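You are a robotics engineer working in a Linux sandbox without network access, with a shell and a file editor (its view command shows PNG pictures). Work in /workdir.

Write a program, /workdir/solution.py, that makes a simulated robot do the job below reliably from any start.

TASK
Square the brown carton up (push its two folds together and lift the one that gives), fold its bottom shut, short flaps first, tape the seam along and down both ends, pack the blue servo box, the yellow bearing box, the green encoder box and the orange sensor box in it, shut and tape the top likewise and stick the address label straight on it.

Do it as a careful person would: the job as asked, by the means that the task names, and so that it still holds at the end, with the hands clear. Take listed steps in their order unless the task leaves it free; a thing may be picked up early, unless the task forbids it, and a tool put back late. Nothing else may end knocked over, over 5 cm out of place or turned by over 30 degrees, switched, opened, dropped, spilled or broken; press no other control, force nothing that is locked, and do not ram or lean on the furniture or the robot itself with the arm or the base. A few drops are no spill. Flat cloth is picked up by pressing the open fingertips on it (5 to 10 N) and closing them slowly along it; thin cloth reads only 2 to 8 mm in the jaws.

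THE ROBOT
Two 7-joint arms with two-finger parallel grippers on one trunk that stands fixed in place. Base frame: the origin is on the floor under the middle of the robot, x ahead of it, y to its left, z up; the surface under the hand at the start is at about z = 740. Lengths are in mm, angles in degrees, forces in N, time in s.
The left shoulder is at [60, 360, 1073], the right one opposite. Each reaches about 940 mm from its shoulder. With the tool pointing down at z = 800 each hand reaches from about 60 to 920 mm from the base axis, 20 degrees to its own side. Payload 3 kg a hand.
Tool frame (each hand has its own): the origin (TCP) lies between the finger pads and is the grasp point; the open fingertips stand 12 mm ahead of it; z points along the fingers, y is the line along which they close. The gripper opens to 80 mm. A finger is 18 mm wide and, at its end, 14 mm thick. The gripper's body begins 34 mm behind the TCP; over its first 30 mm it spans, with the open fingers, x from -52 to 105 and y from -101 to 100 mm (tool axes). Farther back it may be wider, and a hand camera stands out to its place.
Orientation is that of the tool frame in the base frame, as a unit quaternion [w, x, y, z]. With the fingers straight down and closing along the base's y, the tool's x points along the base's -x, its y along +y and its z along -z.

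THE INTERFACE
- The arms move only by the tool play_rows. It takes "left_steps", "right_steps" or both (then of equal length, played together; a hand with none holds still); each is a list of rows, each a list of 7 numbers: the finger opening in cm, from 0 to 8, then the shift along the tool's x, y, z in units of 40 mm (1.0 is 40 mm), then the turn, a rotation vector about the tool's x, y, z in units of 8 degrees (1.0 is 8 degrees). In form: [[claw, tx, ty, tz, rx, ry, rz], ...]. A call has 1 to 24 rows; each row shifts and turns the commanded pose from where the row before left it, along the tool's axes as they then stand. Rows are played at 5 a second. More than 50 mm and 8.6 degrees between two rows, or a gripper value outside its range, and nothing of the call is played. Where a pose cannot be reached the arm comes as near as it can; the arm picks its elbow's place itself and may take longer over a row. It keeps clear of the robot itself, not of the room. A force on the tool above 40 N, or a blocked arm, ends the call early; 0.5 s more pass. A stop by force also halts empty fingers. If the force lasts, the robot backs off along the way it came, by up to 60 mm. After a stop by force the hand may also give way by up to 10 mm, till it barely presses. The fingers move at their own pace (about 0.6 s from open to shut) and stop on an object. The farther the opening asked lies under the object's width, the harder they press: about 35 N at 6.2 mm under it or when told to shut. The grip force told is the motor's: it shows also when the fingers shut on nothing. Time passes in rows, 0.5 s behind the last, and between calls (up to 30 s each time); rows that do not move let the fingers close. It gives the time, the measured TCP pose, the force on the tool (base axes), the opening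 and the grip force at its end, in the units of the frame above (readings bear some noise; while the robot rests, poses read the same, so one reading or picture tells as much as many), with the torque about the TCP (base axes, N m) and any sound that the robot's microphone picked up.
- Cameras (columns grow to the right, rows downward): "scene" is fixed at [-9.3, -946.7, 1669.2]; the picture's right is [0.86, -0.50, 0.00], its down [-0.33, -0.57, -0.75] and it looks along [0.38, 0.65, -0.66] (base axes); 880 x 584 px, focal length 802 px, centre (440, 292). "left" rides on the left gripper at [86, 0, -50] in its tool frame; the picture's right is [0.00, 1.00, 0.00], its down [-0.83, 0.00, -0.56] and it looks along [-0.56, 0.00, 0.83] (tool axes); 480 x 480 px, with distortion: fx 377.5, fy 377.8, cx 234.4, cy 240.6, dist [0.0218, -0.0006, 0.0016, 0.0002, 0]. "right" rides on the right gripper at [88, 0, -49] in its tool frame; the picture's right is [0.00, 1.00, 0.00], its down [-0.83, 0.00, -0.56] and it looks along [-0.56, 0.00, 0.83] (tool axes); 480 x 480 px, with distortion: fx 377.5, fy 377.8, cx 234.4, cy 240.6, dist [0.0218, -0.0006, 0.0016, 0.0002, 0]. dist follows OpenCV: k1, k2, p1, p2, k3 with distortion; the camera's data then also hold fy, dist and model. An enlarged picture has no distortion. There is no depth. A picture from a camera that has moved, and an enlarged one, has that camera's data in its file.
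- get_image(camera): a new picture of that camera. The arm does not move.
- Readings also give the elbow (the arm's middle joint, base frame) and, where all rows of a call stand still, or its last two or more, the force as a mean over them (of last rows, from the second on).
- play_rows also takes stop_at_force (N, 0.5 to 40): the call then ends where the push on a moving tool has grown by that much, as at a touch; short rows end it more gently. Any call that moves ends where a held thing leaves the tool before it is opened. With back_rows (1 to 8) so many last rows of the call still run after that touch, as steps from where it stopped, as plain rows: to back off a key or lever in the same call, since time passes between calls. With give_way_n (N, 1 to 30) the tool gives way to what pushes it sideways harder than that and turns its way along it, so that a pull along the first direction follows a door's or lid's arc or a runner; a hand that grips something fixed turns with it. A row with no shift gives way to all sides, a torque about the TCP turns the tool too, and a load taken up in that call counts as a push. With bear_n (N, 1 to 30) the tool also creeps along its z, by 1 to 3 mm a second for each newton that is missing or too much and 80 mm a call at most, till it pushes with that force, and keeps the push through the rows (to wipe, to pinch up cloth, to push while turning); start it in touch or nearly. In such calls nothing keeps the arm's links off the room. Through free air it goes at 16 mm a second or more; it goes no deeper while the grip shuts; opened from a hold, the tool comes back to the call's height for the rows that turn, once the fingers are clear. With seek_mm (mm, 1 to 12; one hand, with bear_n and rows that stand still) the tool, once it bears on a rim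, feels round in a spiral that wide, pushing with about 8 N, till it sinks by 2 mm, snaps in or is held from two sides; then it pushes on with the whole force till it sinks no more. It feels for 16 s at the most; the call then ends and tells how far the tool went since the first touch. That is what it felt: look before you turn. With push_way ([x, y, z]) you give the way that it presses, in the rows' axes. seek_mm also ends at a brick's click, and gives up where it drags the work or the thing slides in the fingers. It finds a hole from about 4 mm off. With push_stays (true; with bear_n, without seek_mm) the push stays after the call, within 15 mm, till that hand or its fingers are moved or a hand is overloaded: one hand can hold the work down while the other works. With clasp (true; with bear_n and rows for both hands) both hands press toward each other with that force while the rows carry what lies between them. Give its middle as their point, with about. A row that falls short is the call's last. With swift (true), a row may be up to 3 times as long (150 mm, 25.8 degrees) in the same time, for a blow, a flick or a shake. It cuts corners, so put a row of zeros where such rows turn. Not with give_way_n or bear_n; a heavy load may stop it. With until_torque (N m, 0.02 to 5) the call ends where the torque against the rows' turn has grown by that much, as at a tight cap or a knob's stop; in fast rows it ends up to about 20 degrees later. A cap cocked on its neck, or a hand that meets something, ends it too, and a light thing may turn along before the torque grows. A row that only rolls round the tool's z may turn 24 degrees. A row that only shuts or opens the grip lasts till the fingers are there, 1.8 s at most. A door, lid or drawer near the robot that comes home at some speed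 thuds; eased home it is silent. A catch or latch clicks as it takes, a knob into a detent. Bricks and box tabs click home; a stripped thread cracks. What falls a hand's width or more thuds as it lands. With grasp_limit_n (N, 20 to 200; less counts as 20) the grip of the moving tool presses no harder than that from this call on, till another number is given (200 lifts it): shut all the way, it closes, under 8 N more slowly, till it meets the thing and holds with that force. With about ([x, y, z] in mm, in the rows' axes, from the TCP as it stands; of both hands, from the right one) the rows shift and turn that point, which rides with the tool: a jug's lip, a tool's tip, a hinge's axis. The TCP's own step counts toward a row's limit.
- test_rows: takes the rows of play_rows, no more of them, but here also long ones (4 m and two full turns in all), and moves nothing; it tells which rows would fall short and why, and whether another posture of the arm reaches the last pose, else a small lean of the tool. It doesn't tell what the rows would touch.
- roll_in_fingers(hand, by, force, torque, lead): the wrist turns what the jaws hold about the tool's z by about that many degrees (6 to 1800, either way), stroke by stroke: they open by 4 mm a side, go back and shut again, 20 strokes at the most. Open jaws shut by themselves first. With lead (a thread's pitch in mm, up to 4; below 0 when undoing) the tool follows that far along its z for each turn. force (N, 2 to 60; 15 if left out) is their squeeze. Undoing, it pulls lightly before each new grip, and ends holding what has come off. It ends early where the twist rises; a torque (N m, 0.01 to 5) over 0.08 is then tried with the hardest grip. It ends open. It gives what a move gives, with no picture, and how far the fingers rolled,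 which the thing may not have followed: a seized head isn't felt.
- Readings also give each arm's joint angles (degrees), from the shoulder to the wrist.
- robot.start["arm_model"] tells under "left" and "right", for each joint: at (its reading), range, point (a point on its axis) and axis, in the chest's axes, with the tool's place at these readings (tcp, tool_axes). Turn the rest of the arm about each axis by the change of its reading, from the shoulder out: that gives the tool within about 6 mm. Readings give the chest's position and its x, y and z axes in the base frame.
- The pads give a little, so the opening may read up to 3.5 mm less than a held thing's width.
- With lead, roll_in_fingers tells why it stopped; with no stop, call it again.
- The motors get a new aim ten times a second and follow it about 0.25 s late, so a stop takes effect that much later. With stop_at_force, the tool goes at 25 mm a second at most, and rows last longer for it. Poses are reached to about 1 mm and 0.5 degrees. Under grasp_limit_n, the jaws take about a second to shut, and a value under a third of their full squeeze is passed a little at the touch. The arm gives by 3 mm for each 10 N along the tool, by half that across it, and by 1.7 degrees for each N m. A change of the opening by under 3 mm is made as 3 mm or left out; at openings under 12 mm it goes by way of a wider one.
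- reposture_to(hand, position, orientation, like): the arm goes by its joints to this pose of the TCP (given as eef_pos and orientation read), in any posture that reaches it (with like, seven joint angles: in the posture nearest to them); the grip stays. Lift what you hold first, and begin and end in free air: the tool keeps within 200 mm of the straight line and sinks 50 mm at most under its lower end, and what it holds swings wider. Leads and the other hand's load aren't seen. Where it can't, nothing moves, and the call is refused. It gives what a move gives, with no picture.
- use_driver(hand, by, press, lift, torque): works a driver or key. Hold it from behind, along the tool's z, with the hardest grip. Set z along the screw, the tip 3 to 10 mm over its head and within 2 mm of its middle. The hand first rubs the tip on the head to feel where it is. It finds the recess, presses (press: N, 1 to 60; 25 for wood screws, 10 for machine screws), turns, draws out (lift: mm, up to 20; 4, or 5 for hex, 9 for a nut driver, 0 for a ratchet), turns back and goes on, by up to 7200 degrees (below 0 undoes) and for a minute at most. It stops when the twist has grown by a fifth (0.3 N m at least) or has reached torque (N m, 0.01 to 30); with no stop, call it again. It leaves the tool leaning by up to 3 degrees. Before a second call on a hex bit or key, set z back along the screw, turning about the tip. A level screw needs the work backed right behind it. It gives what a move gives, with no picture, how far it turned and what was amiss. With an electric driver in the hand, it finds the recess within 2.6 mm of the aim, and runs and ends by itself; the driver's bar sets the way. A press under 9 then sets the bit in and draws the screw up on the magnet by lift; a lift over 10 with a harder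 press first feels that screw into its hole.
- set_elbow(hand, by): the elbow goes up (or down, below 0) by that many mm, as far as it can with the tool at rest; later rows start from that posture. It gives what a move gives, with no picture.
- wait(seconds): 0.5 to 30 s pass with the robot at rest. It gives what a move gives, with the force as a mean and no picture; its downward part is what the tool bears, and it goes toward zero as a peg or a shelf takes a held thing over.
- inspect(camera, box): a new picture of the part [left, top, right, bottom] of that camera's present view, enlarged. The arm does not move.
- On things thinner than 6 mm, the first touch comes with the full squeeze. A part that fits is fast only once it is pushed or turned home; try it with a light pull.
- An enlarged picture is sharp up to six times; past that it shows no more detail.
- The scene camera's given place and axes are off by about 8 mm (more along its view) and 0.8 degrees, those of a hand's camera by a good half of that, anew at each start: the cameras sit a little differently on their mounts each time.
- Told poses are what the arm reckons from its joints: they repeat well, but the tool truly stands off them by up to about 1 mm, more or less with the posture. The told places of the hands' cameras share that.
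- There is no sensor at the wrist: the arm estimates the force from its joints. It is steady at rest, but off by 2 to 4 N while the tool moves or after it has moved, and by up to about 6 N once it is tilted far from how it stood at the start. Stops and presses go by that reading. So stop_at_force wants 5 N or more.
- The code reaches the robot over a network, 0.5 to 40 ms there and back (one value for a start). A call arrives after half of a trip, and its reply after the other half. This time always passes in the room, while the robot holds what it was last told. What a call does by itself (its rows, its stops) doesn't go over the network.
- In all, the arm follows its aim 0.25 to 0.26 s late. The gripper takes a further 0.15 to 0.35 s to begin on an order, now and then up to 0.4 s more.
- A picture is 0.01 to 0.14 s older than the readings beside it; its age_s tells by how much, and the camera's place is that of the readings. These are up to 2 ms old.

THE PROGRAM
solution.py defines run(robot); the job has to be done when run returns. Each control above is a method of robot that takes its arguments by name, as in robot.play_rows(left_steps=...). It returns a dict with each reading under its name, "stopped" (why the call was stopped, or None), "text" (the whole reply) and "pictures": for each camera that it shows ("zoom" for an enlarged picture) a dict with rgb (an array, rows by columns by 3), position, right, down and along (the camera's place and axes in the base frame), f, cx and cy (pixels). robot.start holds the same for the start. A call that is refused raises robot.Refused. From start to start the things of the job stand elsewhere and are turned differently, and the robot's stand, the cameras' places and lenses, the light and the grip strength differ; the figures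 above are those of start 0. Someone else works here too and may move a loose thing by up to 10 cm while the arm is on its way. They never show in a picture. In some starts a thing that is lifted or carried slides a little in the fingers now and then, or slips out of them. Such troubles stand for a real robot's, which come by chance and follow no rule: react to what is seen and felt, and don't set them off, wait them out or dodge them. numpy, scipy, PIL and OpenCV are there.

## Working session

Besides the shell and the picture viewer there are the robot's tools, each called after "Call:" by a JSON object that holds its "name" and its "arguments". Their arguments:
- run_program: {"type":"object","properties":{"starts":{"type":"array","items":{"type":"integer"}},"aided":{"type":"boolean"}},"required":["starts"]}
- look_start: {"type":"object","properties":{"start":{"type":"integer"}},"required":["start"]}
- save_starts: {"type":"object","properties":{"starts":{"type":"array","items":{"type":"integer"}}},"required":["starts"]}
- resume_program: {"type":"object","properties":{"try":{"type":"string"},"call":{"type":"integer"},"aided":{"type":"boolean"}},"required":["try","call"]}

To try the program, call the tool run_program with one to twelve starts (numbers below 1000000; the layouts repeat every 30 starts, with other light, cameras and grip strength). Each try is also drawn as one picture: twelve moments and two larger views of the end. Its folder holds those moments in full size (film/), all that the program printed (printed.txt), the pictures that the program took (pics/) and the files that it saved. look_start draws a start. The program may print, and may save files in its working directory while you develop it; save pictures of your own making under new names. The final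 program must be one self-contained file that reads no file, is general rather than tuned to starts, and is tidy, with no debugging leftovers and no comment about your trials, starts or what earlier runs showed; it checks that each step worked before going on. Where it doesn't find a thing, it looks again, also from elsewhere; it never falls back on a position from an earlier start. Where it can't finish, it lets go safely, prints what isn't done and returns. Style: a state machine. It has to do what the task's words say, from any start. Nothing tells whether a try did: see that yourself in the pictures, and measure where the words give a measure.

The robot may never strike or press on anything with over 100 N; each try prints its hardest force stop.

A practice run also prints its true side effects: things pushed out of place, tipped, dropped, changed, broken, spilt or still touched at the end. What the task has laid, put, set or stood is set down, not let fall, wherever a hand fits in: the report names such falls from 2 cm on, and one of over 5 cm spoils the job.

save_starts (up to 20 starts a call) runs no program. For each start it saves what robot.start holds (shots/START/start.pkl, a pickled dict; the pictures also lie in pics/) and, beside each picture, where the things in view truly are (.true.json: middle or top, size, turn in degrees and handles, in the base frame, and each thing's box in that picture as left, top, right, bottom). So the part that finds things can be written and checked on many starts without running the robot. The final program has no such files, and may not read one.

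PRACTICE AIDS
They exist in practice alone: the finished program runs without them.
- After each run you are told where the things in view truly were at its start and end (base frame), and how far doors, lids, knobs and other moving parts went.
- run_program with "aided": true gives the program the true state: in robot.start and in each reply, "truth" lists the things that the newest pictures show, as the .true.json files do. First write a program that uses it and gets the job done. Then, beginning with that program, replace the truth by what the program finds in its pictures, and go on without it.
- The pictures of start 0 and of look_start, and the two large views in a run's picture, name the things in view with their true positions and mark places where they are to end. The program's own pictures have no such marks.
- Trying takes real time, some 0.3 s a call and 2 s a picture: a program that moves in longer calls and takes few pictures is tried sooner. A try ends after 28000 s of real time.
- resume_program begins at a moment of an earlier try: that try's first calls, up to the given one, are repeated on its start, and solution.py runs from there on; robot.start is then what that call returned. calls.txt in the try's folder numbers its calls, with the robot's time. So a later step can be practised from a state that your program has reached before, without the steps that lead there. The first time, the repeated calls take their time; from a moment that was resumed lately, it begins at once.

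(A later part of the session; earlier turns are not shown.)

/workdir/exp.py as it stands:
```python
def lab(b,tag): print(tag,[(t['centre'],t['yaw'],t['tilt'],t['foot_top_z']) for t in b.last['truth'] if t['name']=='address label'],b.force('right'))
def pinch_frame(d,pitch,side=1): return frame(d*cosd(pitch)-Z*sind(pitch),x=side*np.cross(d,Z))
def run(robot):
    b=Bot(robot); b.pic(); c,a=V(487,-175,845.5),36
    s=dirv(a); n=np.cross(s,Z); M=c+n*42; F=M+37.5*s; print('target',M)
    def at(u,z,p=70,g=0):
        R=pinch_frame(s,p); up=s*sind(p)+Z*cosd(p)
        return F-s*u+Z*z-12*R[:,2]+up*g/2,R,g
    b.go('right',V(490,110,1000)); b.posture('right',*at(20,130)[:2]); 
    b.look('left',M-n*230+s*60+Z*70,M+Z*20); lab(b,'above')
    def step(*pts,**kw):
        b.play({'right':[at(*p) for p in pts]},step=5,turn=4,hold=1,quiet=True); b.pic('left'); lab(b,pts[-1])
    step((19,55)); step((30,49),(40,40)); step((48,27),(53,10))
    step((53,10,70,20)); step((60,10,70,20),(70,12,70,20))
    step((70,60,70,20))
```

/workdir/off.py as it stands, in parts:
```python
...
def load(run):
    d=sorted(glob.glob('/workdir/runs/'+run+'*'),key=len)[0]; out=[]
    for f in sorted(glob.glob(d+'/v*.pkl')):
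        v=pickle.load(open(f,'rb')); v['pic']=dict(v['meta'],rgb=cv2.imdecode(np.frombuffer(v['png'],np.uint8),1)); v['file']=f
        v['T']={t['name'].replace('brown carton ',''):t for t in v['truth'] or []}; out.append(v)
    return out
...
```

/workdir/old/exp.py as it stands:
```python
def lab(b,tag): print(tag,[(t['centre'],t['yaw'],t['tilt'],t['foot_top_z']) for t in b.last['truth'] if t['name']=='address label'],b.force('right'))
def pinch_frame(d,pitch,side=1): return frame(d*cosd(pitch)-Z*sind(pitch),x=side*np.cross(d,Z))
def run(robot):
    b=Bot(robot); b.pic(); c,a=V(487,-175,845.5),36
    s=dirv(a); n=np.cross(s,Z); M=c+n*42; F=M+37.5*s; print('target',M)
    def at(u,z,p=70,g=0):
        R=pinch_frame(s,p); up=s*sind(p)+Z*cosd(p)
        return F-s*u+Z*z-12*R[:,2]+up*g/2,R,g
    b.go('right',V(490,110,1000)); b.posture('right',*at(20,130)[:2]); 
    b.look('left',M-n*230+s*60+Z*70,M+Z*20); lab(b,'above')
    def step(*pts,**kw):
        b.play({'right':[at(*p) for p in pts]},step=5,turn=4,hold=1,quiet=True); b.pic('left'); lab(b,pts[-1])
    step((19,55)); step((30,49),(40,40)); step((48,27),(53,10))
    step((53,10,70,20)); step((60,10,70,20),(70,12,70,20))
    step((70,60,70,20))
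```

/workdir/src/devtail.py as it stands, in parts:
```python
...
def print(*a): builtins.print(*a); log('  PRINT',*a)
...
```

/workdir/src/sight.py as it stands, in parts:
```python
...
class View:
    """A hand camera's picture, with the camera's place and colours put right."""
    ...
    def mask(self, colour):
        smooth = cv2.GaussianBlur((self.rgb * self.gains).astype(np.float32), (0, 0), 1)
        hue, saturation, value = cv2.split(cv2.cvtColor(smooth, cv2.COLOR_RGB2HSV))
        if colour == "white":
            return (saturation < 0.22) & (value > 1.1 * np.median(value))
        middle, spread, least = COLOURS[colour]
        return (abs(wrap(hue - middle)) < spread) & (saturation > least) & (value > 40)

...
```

```bash
cd /workdir && cat src/devhead.py src/devtail.py src/exp.py; cat dryrun.py; ls runs | tail -20; cat runs/095_start144/printed.txt | head -50
```

```text
# ======== DEV overlay (logging, dumps) ========
import builtins, pickle, time, traceback
np.set_printoptions(precision=1,suppress=True,linewidth=200)
def log(*a):
    with open('log.txt','a') as f: builtins.print(*a,file=f)
DEV=dict(n=0,tag='',truth={},calls=0,verbose=True)
def note_truth(r):
    if r.get('truth'):
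        DEV['truth']={t['name'].replace('brown carton ',''):t for t in r['truth']}
def flapstate():
    t=DEV['truth']
    return ' '.join(''.join(w[0] for w in n.split())+'=%g'%t[n]['now'] for n in sorted(t) if 'now' in t[n] and abs(t[n]['now'])>.5)
_play,_settle,_grip=Arms.play,Arms.settle,Arms.grip
def _line(s,hs,what):
    note_truth(s.reply)
    for k in s.reply:
        if 'joints allow' not in k and not k.startswith(('left_','right_','chest','hardest')) and k not in('clock','stopped','text','pictures','truth','stops so far'): log('  ??',k,str(s.reply[k])[:200])
    if s.reply['stopped']: log('  stopped:',s.reply['stopped'][:200])
    fr=traceback.extract_stack()[:-2]
    who=[f for f in fr if f.name not in('go','both','shift','play','<lambda>')][-1]
    for h in hs:
        p,R=s.pose(h)
        log('%.1f'%s.reply['clock'],'%s:%d'%(who.name,who.lineno),what+h[0],np.round(s.aim[h][0]).astype(int),'e',p-s.aim[h][0],'F',s.force(h),'op',s.opening(h),*(['gf',s.reply[h+'_gripper_force']] if what=='G' else []),'q',np.round(s.reply[h+'_joint angles']).astype(int).tolist())
def play(s,paths,*a,**k):
    try: return _play(s,paths,*a,**k)
    finally: _line(s,paths,'')
def settle(s,h,*a,**k):
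    try: return _settle(s,h,*a,**k)
    finally: _line(s,[h],'S')
def grip(s,h,*a,**k):
    try: return _grip(s,h,*a,**k)
    finally: _line(s,[h],'G')
def picture(s,hand):
    r=s.robot.get_image(camera=hand); pic=r['pictures'][hand]; note_truth(r)
    DEV['n']+=1
    meta={k:v for k,v in pic.items() if k!='rgb'}
    with open('v%03d.pkl'%DEV['n'],'wb') as f:
        pickle.dump(dict(meta=meta,png=cv2.imencode('.png',pic['rgb'])[1].tobytes(),hand=hand,tag=DEV['tag'],truth=r.get('truth'),pose=s.pose(hand),opening=s.opening(hand),other=s.pose([h for h in HANDS if h!=hand][0])),f)
    return pic
Arms.play,Arms.settle,Arms.grip,Arms.picture=play,settle,grip,picture

class Counting:
    def __init__(s,robot): s.robot=robot; s.start=robot.start; s.Refused=robot.Refused
    def __getattr__(s,name):
        f=getattr(s.robot,name)
        def call(**k):
            try: r=f(**k)
            except s.robot.Refused as e: log('  REFUSED',name,str(e)[:200]); raise
            DEV['calls']+=1
            if 'left_eef_pos' in r: DEV['moved']=DEV['calls']
            return r
        return call
_view=Job.view
def view(s,hand):
    v=_view(s,hand); v.T=dict(DEV['truth']); v.n=DEV['n']; return v
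Job.view=view
def freeze(v):
    if isinstance(v,(Carton,Solid)): return ('@'+type(v).__name__,dict(v.__dict__))
    if isinstance(v,dict): return {k:freeze(x) for k,x in v.items()}
    if isinstance(v,(list,tuple)): return type(v)(freeze(x) for x in v)
    return v
def thaw(v):
    if isinstance(v,tuple) and len(v)==2 and isinstance(v[0],str) and v[0][0]=='@': return globals()[v[0][1:]](**v[1])
    if isinstance(v,dict): return {k:thaw(x) for k,x in v.items()}
    if isinstance(v,(list,tuple)): return type(v)(thaw(x) for x in v)
    return v
class StopHere(Exception): pass
_step=Job.step
def step(s,state):
    DEV['tag']='calib' if state=='calibrate' else state; DEV['k']=DEV.get('k',0)+1; DEV['job']=s
    log('== #%d'%DEV['k'],state,'t=%.0f'%s.arms.reply['clock'],'call',DEV.get('moved',0),'cpu %.0f'%time.process_time())
    with open('state%03d.pkl'%DEV['k'],'wb') as f: pickle.dump(dict(job={k:freeze(v) for k,v in s.__dict__.items() if k!='arms'},state=state,aim=s.arms.aim,jaws=s.arms.jaws,call=DEV.get('moved',0),n=DEV['n'],k=DEV['k'],model=s.arms.model,chest=s.arms.chest),f)
    stop=globals().get('STOP_AT')
    if stop and eval(stop,dict(globals(),s=s,state=state,k=DEV['k'])): raise StopHere
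    if state=='recover':
        DEV['recovers']=DEV.get('recovers',0)+1
        if DEV['recovers']>globals().get('MAX_RECOVER',99): s.view('left'); s.view('right'); raise StopHere
    return _step(s,state)
Job.step=step
def print(*a): builtins.print(*a); log('  PRINT',*a)
def run(robot):
    robot=Counting(robot); state='calibrate'
    if 'RESUME' in globals():
        import base64
        d=pickle.loads(base64.b64decode(RESUME)); robot.start=dict(robot.start,arm_model=d['model']); robot.start['chest position']=d['chest']
    job=Job(robot)
    if 'RESUME' in globals():
        job.__dict__.update({k:thaw(v) for k,v in d['job'].items()})
        job.arms.aim,job.arms.jaws=d['aim'],d['jaws']; DEV.update(calls=d['call'],moved=d['call'],n=d['n'],k=d['k']-1); state=globals().get('FORCE_STATE',d['state'])
    try: globals().get('experiment',Job.run)(job,state)
    except StopHere: pass
def merged(views):
    T={}
    for v in views: T.update(v.T)
    return T
def true_carton(T,guess):
    P=lambda n: vec(*T[n]['pivot'])
    parts={n:t for n,t in T.items() if 'pivot' in t}
    k=T.get('brown carton')
    for end,stance in (('bottom','bottom up'),('top','upright')):
        fl={n.split()[0]:t for n,t in parts.items() if end+' flap' in n}
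        zc=Carton(stance,0,0,0).centre[2]
        if ({'front','back'}<=set(fl) or {'left','right'}<=set(fl)) and all(abs(t['pivot'][2]-zc-49)<9 for t in fl.values()):
            pv={n:at_height(t['pivot'],0) for n,t in fl.items()}
            if 'front' in fl and 'back' in fl: c=(pv['front']+pv['back'])/2; h=heading_of(pv['front']-pv['back'])+90
            if 'left' in fl and 'right' in fl: c=(pv['left']+pv['right'])/2; h=heading_of(pv['left']-pv['right'])
            h=wrap(h-45,180)+45; ang=[90.]*4
            for n,t in fl.items():
                d=pv[n]-c; ang[int(np.argmax([d@way(h),-d@way(h),d@way(h+90),-d@way(h+90)]))]=t['now']
            return Carton(stance,c[0],c[1],h,90,tuple(ang))
    if 'right wall' in parts and abs(T['right wall']['axis'][2])<.2:
        w=-vec(*T['right wall']['axis']); u=np.cross(w,Z); sh=T['right wall']['now']
        if abs(P('right wall')[2]-743)<6 and abs(wrap(heading_of(u)+90))<50:
            if sh<10 and 'back wall' in T: u=unit(at_height(P('back wall')-P('right wall'),0))
            c=P('right wall')+unit(u)*(80*cosd(sh)-110); return Carton('lying',c[0],c[1],heading_of(u),sh)
    if k and abs(k['centre'][2]-854)<6:
        w=[n for n in parts if n.endswith('wall')]; a=vec(*T[w[0]]['axis']); h=wrap(heading_of(a),180); kc=vec(*k['centre']); n=way(h+90)
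        c=kc+n*82*np.sign((vec(*T[w[0]]['centre'])-kc)@n); return Carton('on end',c[0],c[1],h)
    log('  no truth',{n:(t.get('pivot'),t.get('now')) for n,t in parts.items()},k)
def fmt(c): return c and '%s %.1f %.1f h%.1f s%.0f %s'%(c.stance,c.x,c.y,c.heading,c.shear,np.round(c.flaps).astype(int).tolist())
def fs(b): return b and '%s h%.1f tilt %.0f'%(b.centre,b.heading,math.degrees(math.acos(min(1,abs(b.axes[2]).max()))))
def ft(T,name):
    t=[v for n,v in T.items() if n.startswith(name)]
    return t and '%s h%s tilt %s'%(t[0]['centre'],t[0].get('yaw'),t[0].get('tilt'))
_find_carton=find_carton
def find_carton(views,guesses):
    T=merged(views); t0=time.process_time()
    try: t=true_carton(T,guesses[0]) if T else None
    except Exception as e: t=None
    with open('c%03d.pkl'%views[-1].n,'wb') as f: pickle.dump(dict(views=[v.n for v in views],guesses=[g.__dict__ for g in guesses],truth=t and t.__dict__),f)
    seen=_find_carton(views,guesses)
    log('  CARTON v%d'%views[-1].n,'seen',fmt(seen),'%.2f'%evidence([Outlines(v) for v in views],seen.shape())[1] if seen else '','| true',fmt(t),'| %.0fs'%(time.process_time()-t0))
    return seen
_find_gun,_find_box,_find_label,_closely,_taped=find_gun,find_box,find_label,Job.look_closely,taped_places
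def share(views,b): return '%.2f'%evidence([Outlines(v) for v in views],b.shape())[1] if b else ''
def find_gun(vs):
    view=vs[-1]; g=_find_gun(vs); t=view.T.get('red tape gun')
    log('  GUN v%d'%view.n,fs(g),share(vs,g),'| true',t and (vec(*t['centre'])-88*way(t['yaw'])-17.5*way(t['yaw']+90),t['yaw'],t['tilt'])); return g
_fallen=find_fallen_gun
def find_fallen_gun(vs):
    g=_fallen(vs); t=merged(vs).get('red tape gun')
    log('  FALLEN v%d'%vs[-1].n,fs(g),g and g.axes[2],share(vs,g),'| true',t and (t['handles'],t['yaw'],t['tilt'])); return g
def find_box(outlines,name):
    b=_find_box(outlines,name); vs=[o.view for o in outlines]
    log('  BOX v%d'%vs[-1].n,name,fs(b),share(vs,b),'| true',ft(merged(vs),name)); return b
def find_label(vs,*a):
    b=_find_label(vs,*a); log('  LABEL v%d'%vs[-1].n,fs(b),share(vs,b),'| true',ft(merged(vs),'address label')); return b
_best_solid=best_solid
def best_solid(*a,**k):
    DEV['best']=_best_solid(*a,**k); return DEV['best']
def look_closely(s,thing,*a,**k):
    try: return _closely(s,thing,*a,**k)
    finally: log('  CLOSE v%d'%DEV['n'],fs(thing),'->',fs(DEV['best']))
Job.look_closely=look_closely
def taped_places(view,carton,places):
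    r=_taped(view,carton,places); log('  TAPE v%d'%view.n,''.join('#' if x else '.' for x in r)); return r
def experiment(job,state):
    job.gun_away=True; job.holding=None; state='look_for_gun'; seq=[]
    while state!='tape' and len(seq)<14:
        seq.append(state); state=job.step(state)
        if state=='survey': state='look_for_gun'
    print('SEQ',seq)
    if state=='tape': job.step('return_gun')
    job.step('recover')
import dry,sys,traceback,builtins
from dry import *
PAR['lim']=.005
np.set_printoptions(precision=0,suppress=True,linewidth=200)
exec(open('src/core.py').read()+open('src/sight.py').read()+open('src/job.py').read())
LEAF=[(733,-203,-94),(737,-201,-96),(721,-183,-98),(725,-206,-74),(743,-173,-73),(732,-191,-84),(735,-181,-80),(720,-189,-85),(756,-238,-101)]
def seg(a,b,n,r): return [np.r_[a+(b-a)*t,r] for t in np.linspace(0,1,n)]
def body(h,q,op):
    p,R,P,A=fk(h,q); T=lambda *v:p+R@vec(*v)
    arm=seg(P[1],P[3],5,62)+seg(P[3]-50*A[3],P[3]+50*A[3],2,60)+seg(P[3],P[5],7,55)+seg(P[5]-55*A[5],P[5]+55*A[5],3,52)+seg(T(0,0,-150),T(0,0,-245),3,48)
    hand=[x for z in(-54,-88) for x in seg(T(0,-80,z),T(0,80,z),7,21)]+seg(T(100,-8,-55),T(100,8,-55),2,19)+seg(T(-36,0,-72),T(-36,0,-82),2,17)
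    fing=[x for s in(-1,1) for x in seg(T(0,s*(op/2+7),3),T(0,s*(op/2+12),-30),3,9)]
    return np.array(arm),np.array(hand),np.array(fing)
def gun(h,q):
    if h!='right' or not(STATE[0]=='tape' and robot.op[h]<25): return np.zeros((0,4))
    p,R=fk(h,q)[:2]; T=lambda *g:p+R@GUN_GRIP[1].T@(vec(*g)-vec(5.5,0,0)-GUN_GRIP[0])
    return np.array(seg(T(-50,0,0),T(60,0,0),5,14)+[np.r_[T(130+37*cosd(a),26+37*sind(a),z),18] for a in range(0,360,45) for z in(-10,10)]+seg(T(235,-34,-13),T(235,-34,13),2,13))
def shoulder(h,q):
    G=gun(h,q)
    if not len(G): return 999
    p,R,P,A=fk(h,q); S=np.array(seg(P[1]-70*A[1],P[1]+70*A[1],7,60)+seg(P[1]-Z*250,P[1],6,62)+seg(P[1],P[3],5,62))
    return (np.linalg.norm(G[:,None,:3]-S[None,:,:3],axis=2)-G[:,None,3]-S[None,:,3]).min()
def boxd(S,c,R,half):
    d=np.abs((S[:,:3]-c)@R)-half; return (np.linalg.norm(np.maximum(d,0),axis=1)+np.minimum(d.max(1),0)-S[:,3]).min()
def leaf(S):
    out=[]
    for x,y,yaw in LEAF:
        u=way(yaw); w=np.cross(Z,u); e=Z*cosd(30)+w*sind(30); out.append(boxd(S,vec(x,y,740)-102*w+e*153,np.column_stack([u,e,np.cross(u,e)]),vec(210,153,1)))
    return min(out)
def cartond(S,c):
    if c.stance=='lying': return boxd(S,c.centre,rot(Z,c.heading),vec(110+80*abs(cosd(c.shear)),131,c.centre[2]-740))
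    if c.stance=='on end': return boxd(S,c.centre+way(c.heading)*39,rot(Z,c.heading),vec(92,84,114))
    up=51+81*max(cosd(f) for f in c.flaps); lo=c.centre[2]-740
    return boxd(S,c.centre+Z*(up-lo)/2,rot(Z,c.heading),vec(114,84,(up+lo)/2))
robot=Dry(int(sys.argv[2]) if len(sys.argv)>2 else 1); job=Job(robot); ONLY=sys.argv[1].split(',') if len(sys.argv)>1 and sys.argv[1] else None
STATE=['']
def report(hs,what,carton):
    tr=robot.trace[:]; robot.trace.clear()
    if ONLY and STATE[0] not in ONLY or not tr: return
    who=[f for f in traceback.extract_stack()[:-2] if f.name not in('go','both','shift','play','<lambda>','glide')][-1]
    for h in hs:
        o=[k for k in HANDS if k!=h][0]; m={}
        for t in tr[::2]+tr[-1:]:
            a,b,f=body(h,t[h],robot.op[h]); S=np.r_[a,b,f,gun(h,t[h])]; O=np.concatenate(body(o,t[o],robot.op[o])); AB=np.r_[a[5:],b]
            v=dict(butt=shoulder(h,t[h]),lim=np.minimum(t[h]-LO,HI-t[h]).min(),arms=(np.linalg.norm(S[:,None,:3]-O[None,:,:3],axis=2)-S[:,None,3]-O[None,:,3]).min(),leaf=leaf(S),gun=boxd(AB,vec(470,-515,769),np.eye(3),vec(150,75,29)),board=boxd(AB,vec(385,135,765),np.eye(3),vec(105,120,25)),feed=boxd(AB,vec(595,120,778),np.eye(3),vec(95,100,38)),table=(AB[:,2]-AB[:,3]).min()-740,carton=cartond(S,carton))
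            for k in v: m[k]=min(m.get(k,1e9),v[k])
        e=np.linalg.norm(fk(h,robot.q[h])[0]-job.arms.aim[h][0]); q=robot.q[h]
        lim=dict(butt=60,lim=10,arms=60,leaf=20,gun=15,board=15,feed=15,table=15,carton=25)
        bad=' '.join('%s=%d'%(k,m[k]) for k in m if m[k]<lim[k] and (k!='carton' or what=='S' or who.name in('aim_camera','grip_gun')))+(' ERR %.0f'%e if e>2 else '')+(' DRIFT' if abs(q[2])>62 else '')
        if bad or ONLY: builtins.print('  %s:%d'%(who.name,who.lineno),what+h[0],job.arms.aim[h][0],'q',np.round(q).astype(int).tolist(),bad)
_p,_s=Arms.play,Arms.settle
def play(s,paths,*a,**k): r=_p(s,paths,*a,**k); report(paths,'',job.carton); return r
def settle(s,h,*a,**k): _s(s,h,*a,**k); report([h],'S',job.carton)
Arms.play,Arms.settle=play,settle
Job.view=lambda s,h:None
_step=Job.step
def step(s,st):
    if st!='survey': builtins.print('==',st,'t=%d'%robot.t)
    STATE[0]=st; SEEN.add(st); return _step(s,st)
Job.step=step
import os
ENV=lambda k,d:[float(x) for x in os.environ.get(k,d).split(',')]
mount_errors=lambda *v:({h:np.zeros(6) for h in HANDS},999)
colour_gains=lambda v:1
Outlines=lambda v:None
CARTON=ENV('CARTON','400,-190,-110'); job.carton=job.last_seen=Carton('lying',*CARTON,2)
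find_carton=lambda v,g:g[0]
G=ENV('GUN','440,-535,5')
find_gun=lambda v:replace(gun_model(),centre=vec(G[0],G[1],769)-88*way(G[2])-17.5*way(G[2]+90),axes=rot(Z,G[2]))
SL=dict(blue=(-45,47),green=(-45,-37),orange=(49,-37),yellow=(49,48)); B=ENV('BOARD','385,135,-92')
BOXES={n:replace(box_model(n),centre=vec(B[0],B[1],749+BOX_SIZES[n][2]/2)+way(B[2])*SL[n][0]+way(B[2]+90)*SL[n][1],axes=rot(Z,B[2])) for n in SL}
find_box=lambda v,n:BOXES[n]
L=ENV('LABEL','555,110,0')
SEEN=set()
find_label=lambda v,z,r:Solid(vec(L[0],L[1],z[2]),rot(Z,L[2] if z[2]==FEEDER_TOP else job.carton.heading),vec(75,50,.1),[]) if (z[2]==FEEDER_TOP or 'stick_label' in SEEN) and r!=25 else None
best_solid=lambda o,seeds,*a,**k:seeds[0]
evidence=lambda *a:(1,1)
taped_places=lambda v,c,p:np.ones(len(p),bool)
_grip=Arms.grip
def grip(s,h,op,*a,**k):
    robot.held={'take_gun':21,'flip_gun':21,'drag_gun':21 if job.gun is None or job.gun.axes[2,2]>.7 else 54,'pick_box':WIDTH[0]}.get(STATE[0],0)*(op==0)
    return _grip(s,h,op,*a,**k)
Arms.grip=grip
WIDTH=[0]; _grips=Job.grips
def grips(s,b):
    g=_grips(s,b); WIDTH[0]=g[0][2]; builtins.print('   grip',[n for n in b if b[n] is g[0][0]],'side %.0f width %.0f room %.0f'%g[0][1:]); return g
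Job.grips=grips
_down=Job.set_box_down
def set_down(s,pose):
    _down(s,pose); n=[n for n in BOXES if tuple(BOX_SIZES[n])==tuple(s.box[0].size)][0]; BOXES[n]=replace(BOXES[n],centre=pose[0]-Z*(BOX_SIZES[n][2]/2-BOX_DEPTH))
Job.set_box_down=set_down
if __name__=='__main__':
    if os.environ.get('FROM'):
        exec(os.environ['FROM'])
    else: job.run()
    print('t=%d'%robot.t)
090_start132
091_start132
092_start132
093_start132
094_start132
095_start144
095_start145
095_start146
095_start147
095_start148
095_start149
095_start150
095_start151
095_start152
095_start153
095_start154
095_start155
096_start144
097_start144
098_start144
take_gun: stopped in row 5 (right hand): the held thing left the tool; the commanded pose is now the measured one
return_gun: stopped in row 14 (right hand): the force on the tool passed its limit at 40 N (the readings are from after the stop); the commanded pose is now the measured one
return_gun: stopped in row 13 (right hand): the force on the tool passed its limit at 40 N (the readings are from after the stop); the commanded pose is now the measured one
return_gun: stopped in row 14 (right hand): the force on the tool passed its limit at 40 N (the readings are from after the stop); the commanded pose is now the measured one
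return_gun: stopped in row 14 (right hand): the force on the tool passed its limit at 40 N (the readings are from after the stop); the commanded pose is now the measured one
return_gun: stopped in row 14 (right hand): the force on the tool passed its limit at 40 N (the readings are from after the stop); the commanded pose is now the measured one
return_gun: stopped in row 14 (right hand): the force on the tool passed its limit at 47 N (the readings are from after the stop); the commanded pose is now the measured one
return_gun: stopped in row 14 (right hand): the force on the tool passed its limit at 40 N (the readings are from after the stop); the commanded pose is now the measured one
return_gun: stopped in row 2 (right hand): the held thing left the tool; the commanded pose is now the measured one
check_tape: the tape falls short
check_tape: the tape falls short
check_tape: the tape falls short
check_tape: the tape falls short
check_tape: the tape falls short
check_tape: the tape falls short
check_tape: the tape falls short
check_tape: the tape falls short
check_tape: the tape falls short
check_tape: the tape falls short
check_tape: the tape falls short
check_tape: the tape falls short
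Gave up at 'check_tape'. Not done: shutting and taping the bottom, packing the green box, packing the blue box, packing the orange box, packing the yellow box, shutting and taping the top, the label.
```

```bash
cd /workdir && cat > seat.py <<'EOF'
import pickle
exec(open('src/core.py').read()+open('src/sight.py').read())
D=pickle.load(open('runs/098_start144/held.pkl','rb'))
V=[View(d['pic']) for d in D]
ims=[]
ref=V[5].mask('red')
for d,v in zip(D,V):
    m=v.mask('red'); print(d['tag'],m.sum(),'iou %.2f'%((m&ref).sum()/(m|ref).sum()))
    im=v.rgb[...,::-1].copy()
    cs=cv2.findContours(m.astype(np.uint8),cv2.RETR_LIST,cv2.CHAIN_APPROX_SIMPLE)[0]; cv2.drawContours(im,cs,-1,(0,255,0),2)
    im=cv2.resize(im,(300,300),interpolation=cv2.INTER_AREA); cv2.putText(im,str(d['tag']),(4,20),0,.6,(0,255,255),2); ims.append(im)
while len(ims)%5: ims.append(ims[0]*0)
cv2.imwrite('m.png',np.vstack([np.hstack(ims[i:i+5]) for i in range(0,len(ims),5)]))
EOF
python3 seat.py; ls runs/095_start144 runs/095_start144/pics | head -40; grep -n "" runs/095_start144/calls.txt | sed -n 118,200p | cut -c1-150
```

```text
(0, 12, 0) 65817 iou 0.63
(-12, 0, 0) 100634 iou 0.96
(0, 6, 8) 66380 iou 0.61
(-8, 8, -8) 57982 iou 0.46
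(-20, 14, 15) 49909 iou 0.44
(0, 0, 0) 104395 iou 1.00
6 103666 iou 0.96
7 105990 iou 0.95
8 107148 iou 0.94
9 107148 iou 0.95
10 106905 iou 0.95
11 106240 iou 0.89
12 104916 iou 0.82
13 105123 iou 0.95
14 104706 iou 0.96
15 104705 iou 0.89
16 104009 iou 0.94
17 104119 iou 0.89
18 104699 iou 0.88
19 101921 iou 0.91
runs/095_start144:
calls.txt
film
film.png
pics
printed.txt
solution.py

runs/095_start144/pics:
000_left.json
000_left.png
000_right.json
000_right.png
000_scene.json
000_scene.png
005_left.json
005_left.png
007_left.json
007_left.png
010_left.json
010_left.png
012_left.json
012_left.png
016_right.json
016_right.png
019_right.json
019_right.png
021_right.json
021_right.png
024_right.json
024_right.png
031_left.json
031_left.png
032_right.json
032_right.png
045_left.json
045_left.png
046_right.json
046_right.png
071_left.json
118:118 270.3 s play_rows
119:119 271.6 s play_rows
120:120 273.6 s wait
121:121 274.4 s play_rows
122:122 277.3 s reposture_to
123:123 278.4 s play_rows
124:124 281.7 s play_rows
125:125 282.9 s reposture_to
126:126 285.8 s reposture_to
127:127 288.3 s play_rows
128:128 291.2 s reposture_to
129:129 292.2 s play_rows
130:130 292.2 s get_image
131:131 292.2 s get_image
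132:132 298.5 s reposture_to
133:133 299.4 s play_rows
134:134 299.4 s get_image
135:135 303.8 s reposture_to
136:136 304.7 s play_rows
137:137 304.8 s get_image
138:138 310.6 s reposture_to
139:139 311.5 s play_rows
140:140 311.5 s get_image
141:141 315.9 s reposture_to
142:142 316.8 s play_rows
143:143 316.9 s get_image
144:144 322.0 s reposture_to
145:145 323.5 s play_rows
146:146 323.6 s get_image
147:147 326.0 s play_rows
148:148 328.2 s play_rows
149:149 329.3 s play_rows
150:150 332.2 s play_rows
151:151 334.8 s play_rows
152:152 337.0 s play_rows
153:153 338.7 s reposture_to
154:154 342.8 s reposture_to
155:155 343.9 s play_rows
156:156 346.4 s play_rows
157:157 348.1 s play_rows
158:158 349.9 s play_rows
159:159 351.2 s play_rows
160:160 353.5 s play_rows
161:161 356.9 s play_rows
162:162 358.0 s play_rows
163:163 361.3 s play_rows
164:164 363.1 s play_rows
165:165 366.4 s play_rows
166:166 368.3 s reposture_to
167:167 373.6 s play_rows
168:168 375.0 s play_rows
169:169 380.1 s play_rows
170:170 382.6 s play_rows
171:171 384.1 s play_rows
172:172 385.1 s play_rows
173:173 386.6 s play_rows
174:174 392.0 s play_rows
175:175 397.4 s play_rows
176:176 398.3 s play_rows
177:177 402.6 s play_rows
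178:178 403.7 s play_rows
179:179 407.1 s play_rows
180:180 409.1 s wait
181:181 410.2 s play_rows
182:182 413.2 s reposture_to
183:183 415.5 s play_rows
184:184 419.5 s play_rows
185:185 420.6 s play_rows
186:186 423.6 s play_rows
187:187 425.6 s wait
188:188 426.8 s play_rows
189:189 427.5 s reposture_to
190:190 429.9 s play_rows
191:191 433.6 s play_rows
192:192 434.7 s play_rows
193:193 438.0 s play_rows
194:194 440.0 s wait
195:195 441.2 s play_rows
196:196 441.9 s reposture_to
197:197 444.2 s play_rows
198:198 448.3 s play_rows
199:199 449.4 s play_rows
200:200 452.7 s play_rows
```

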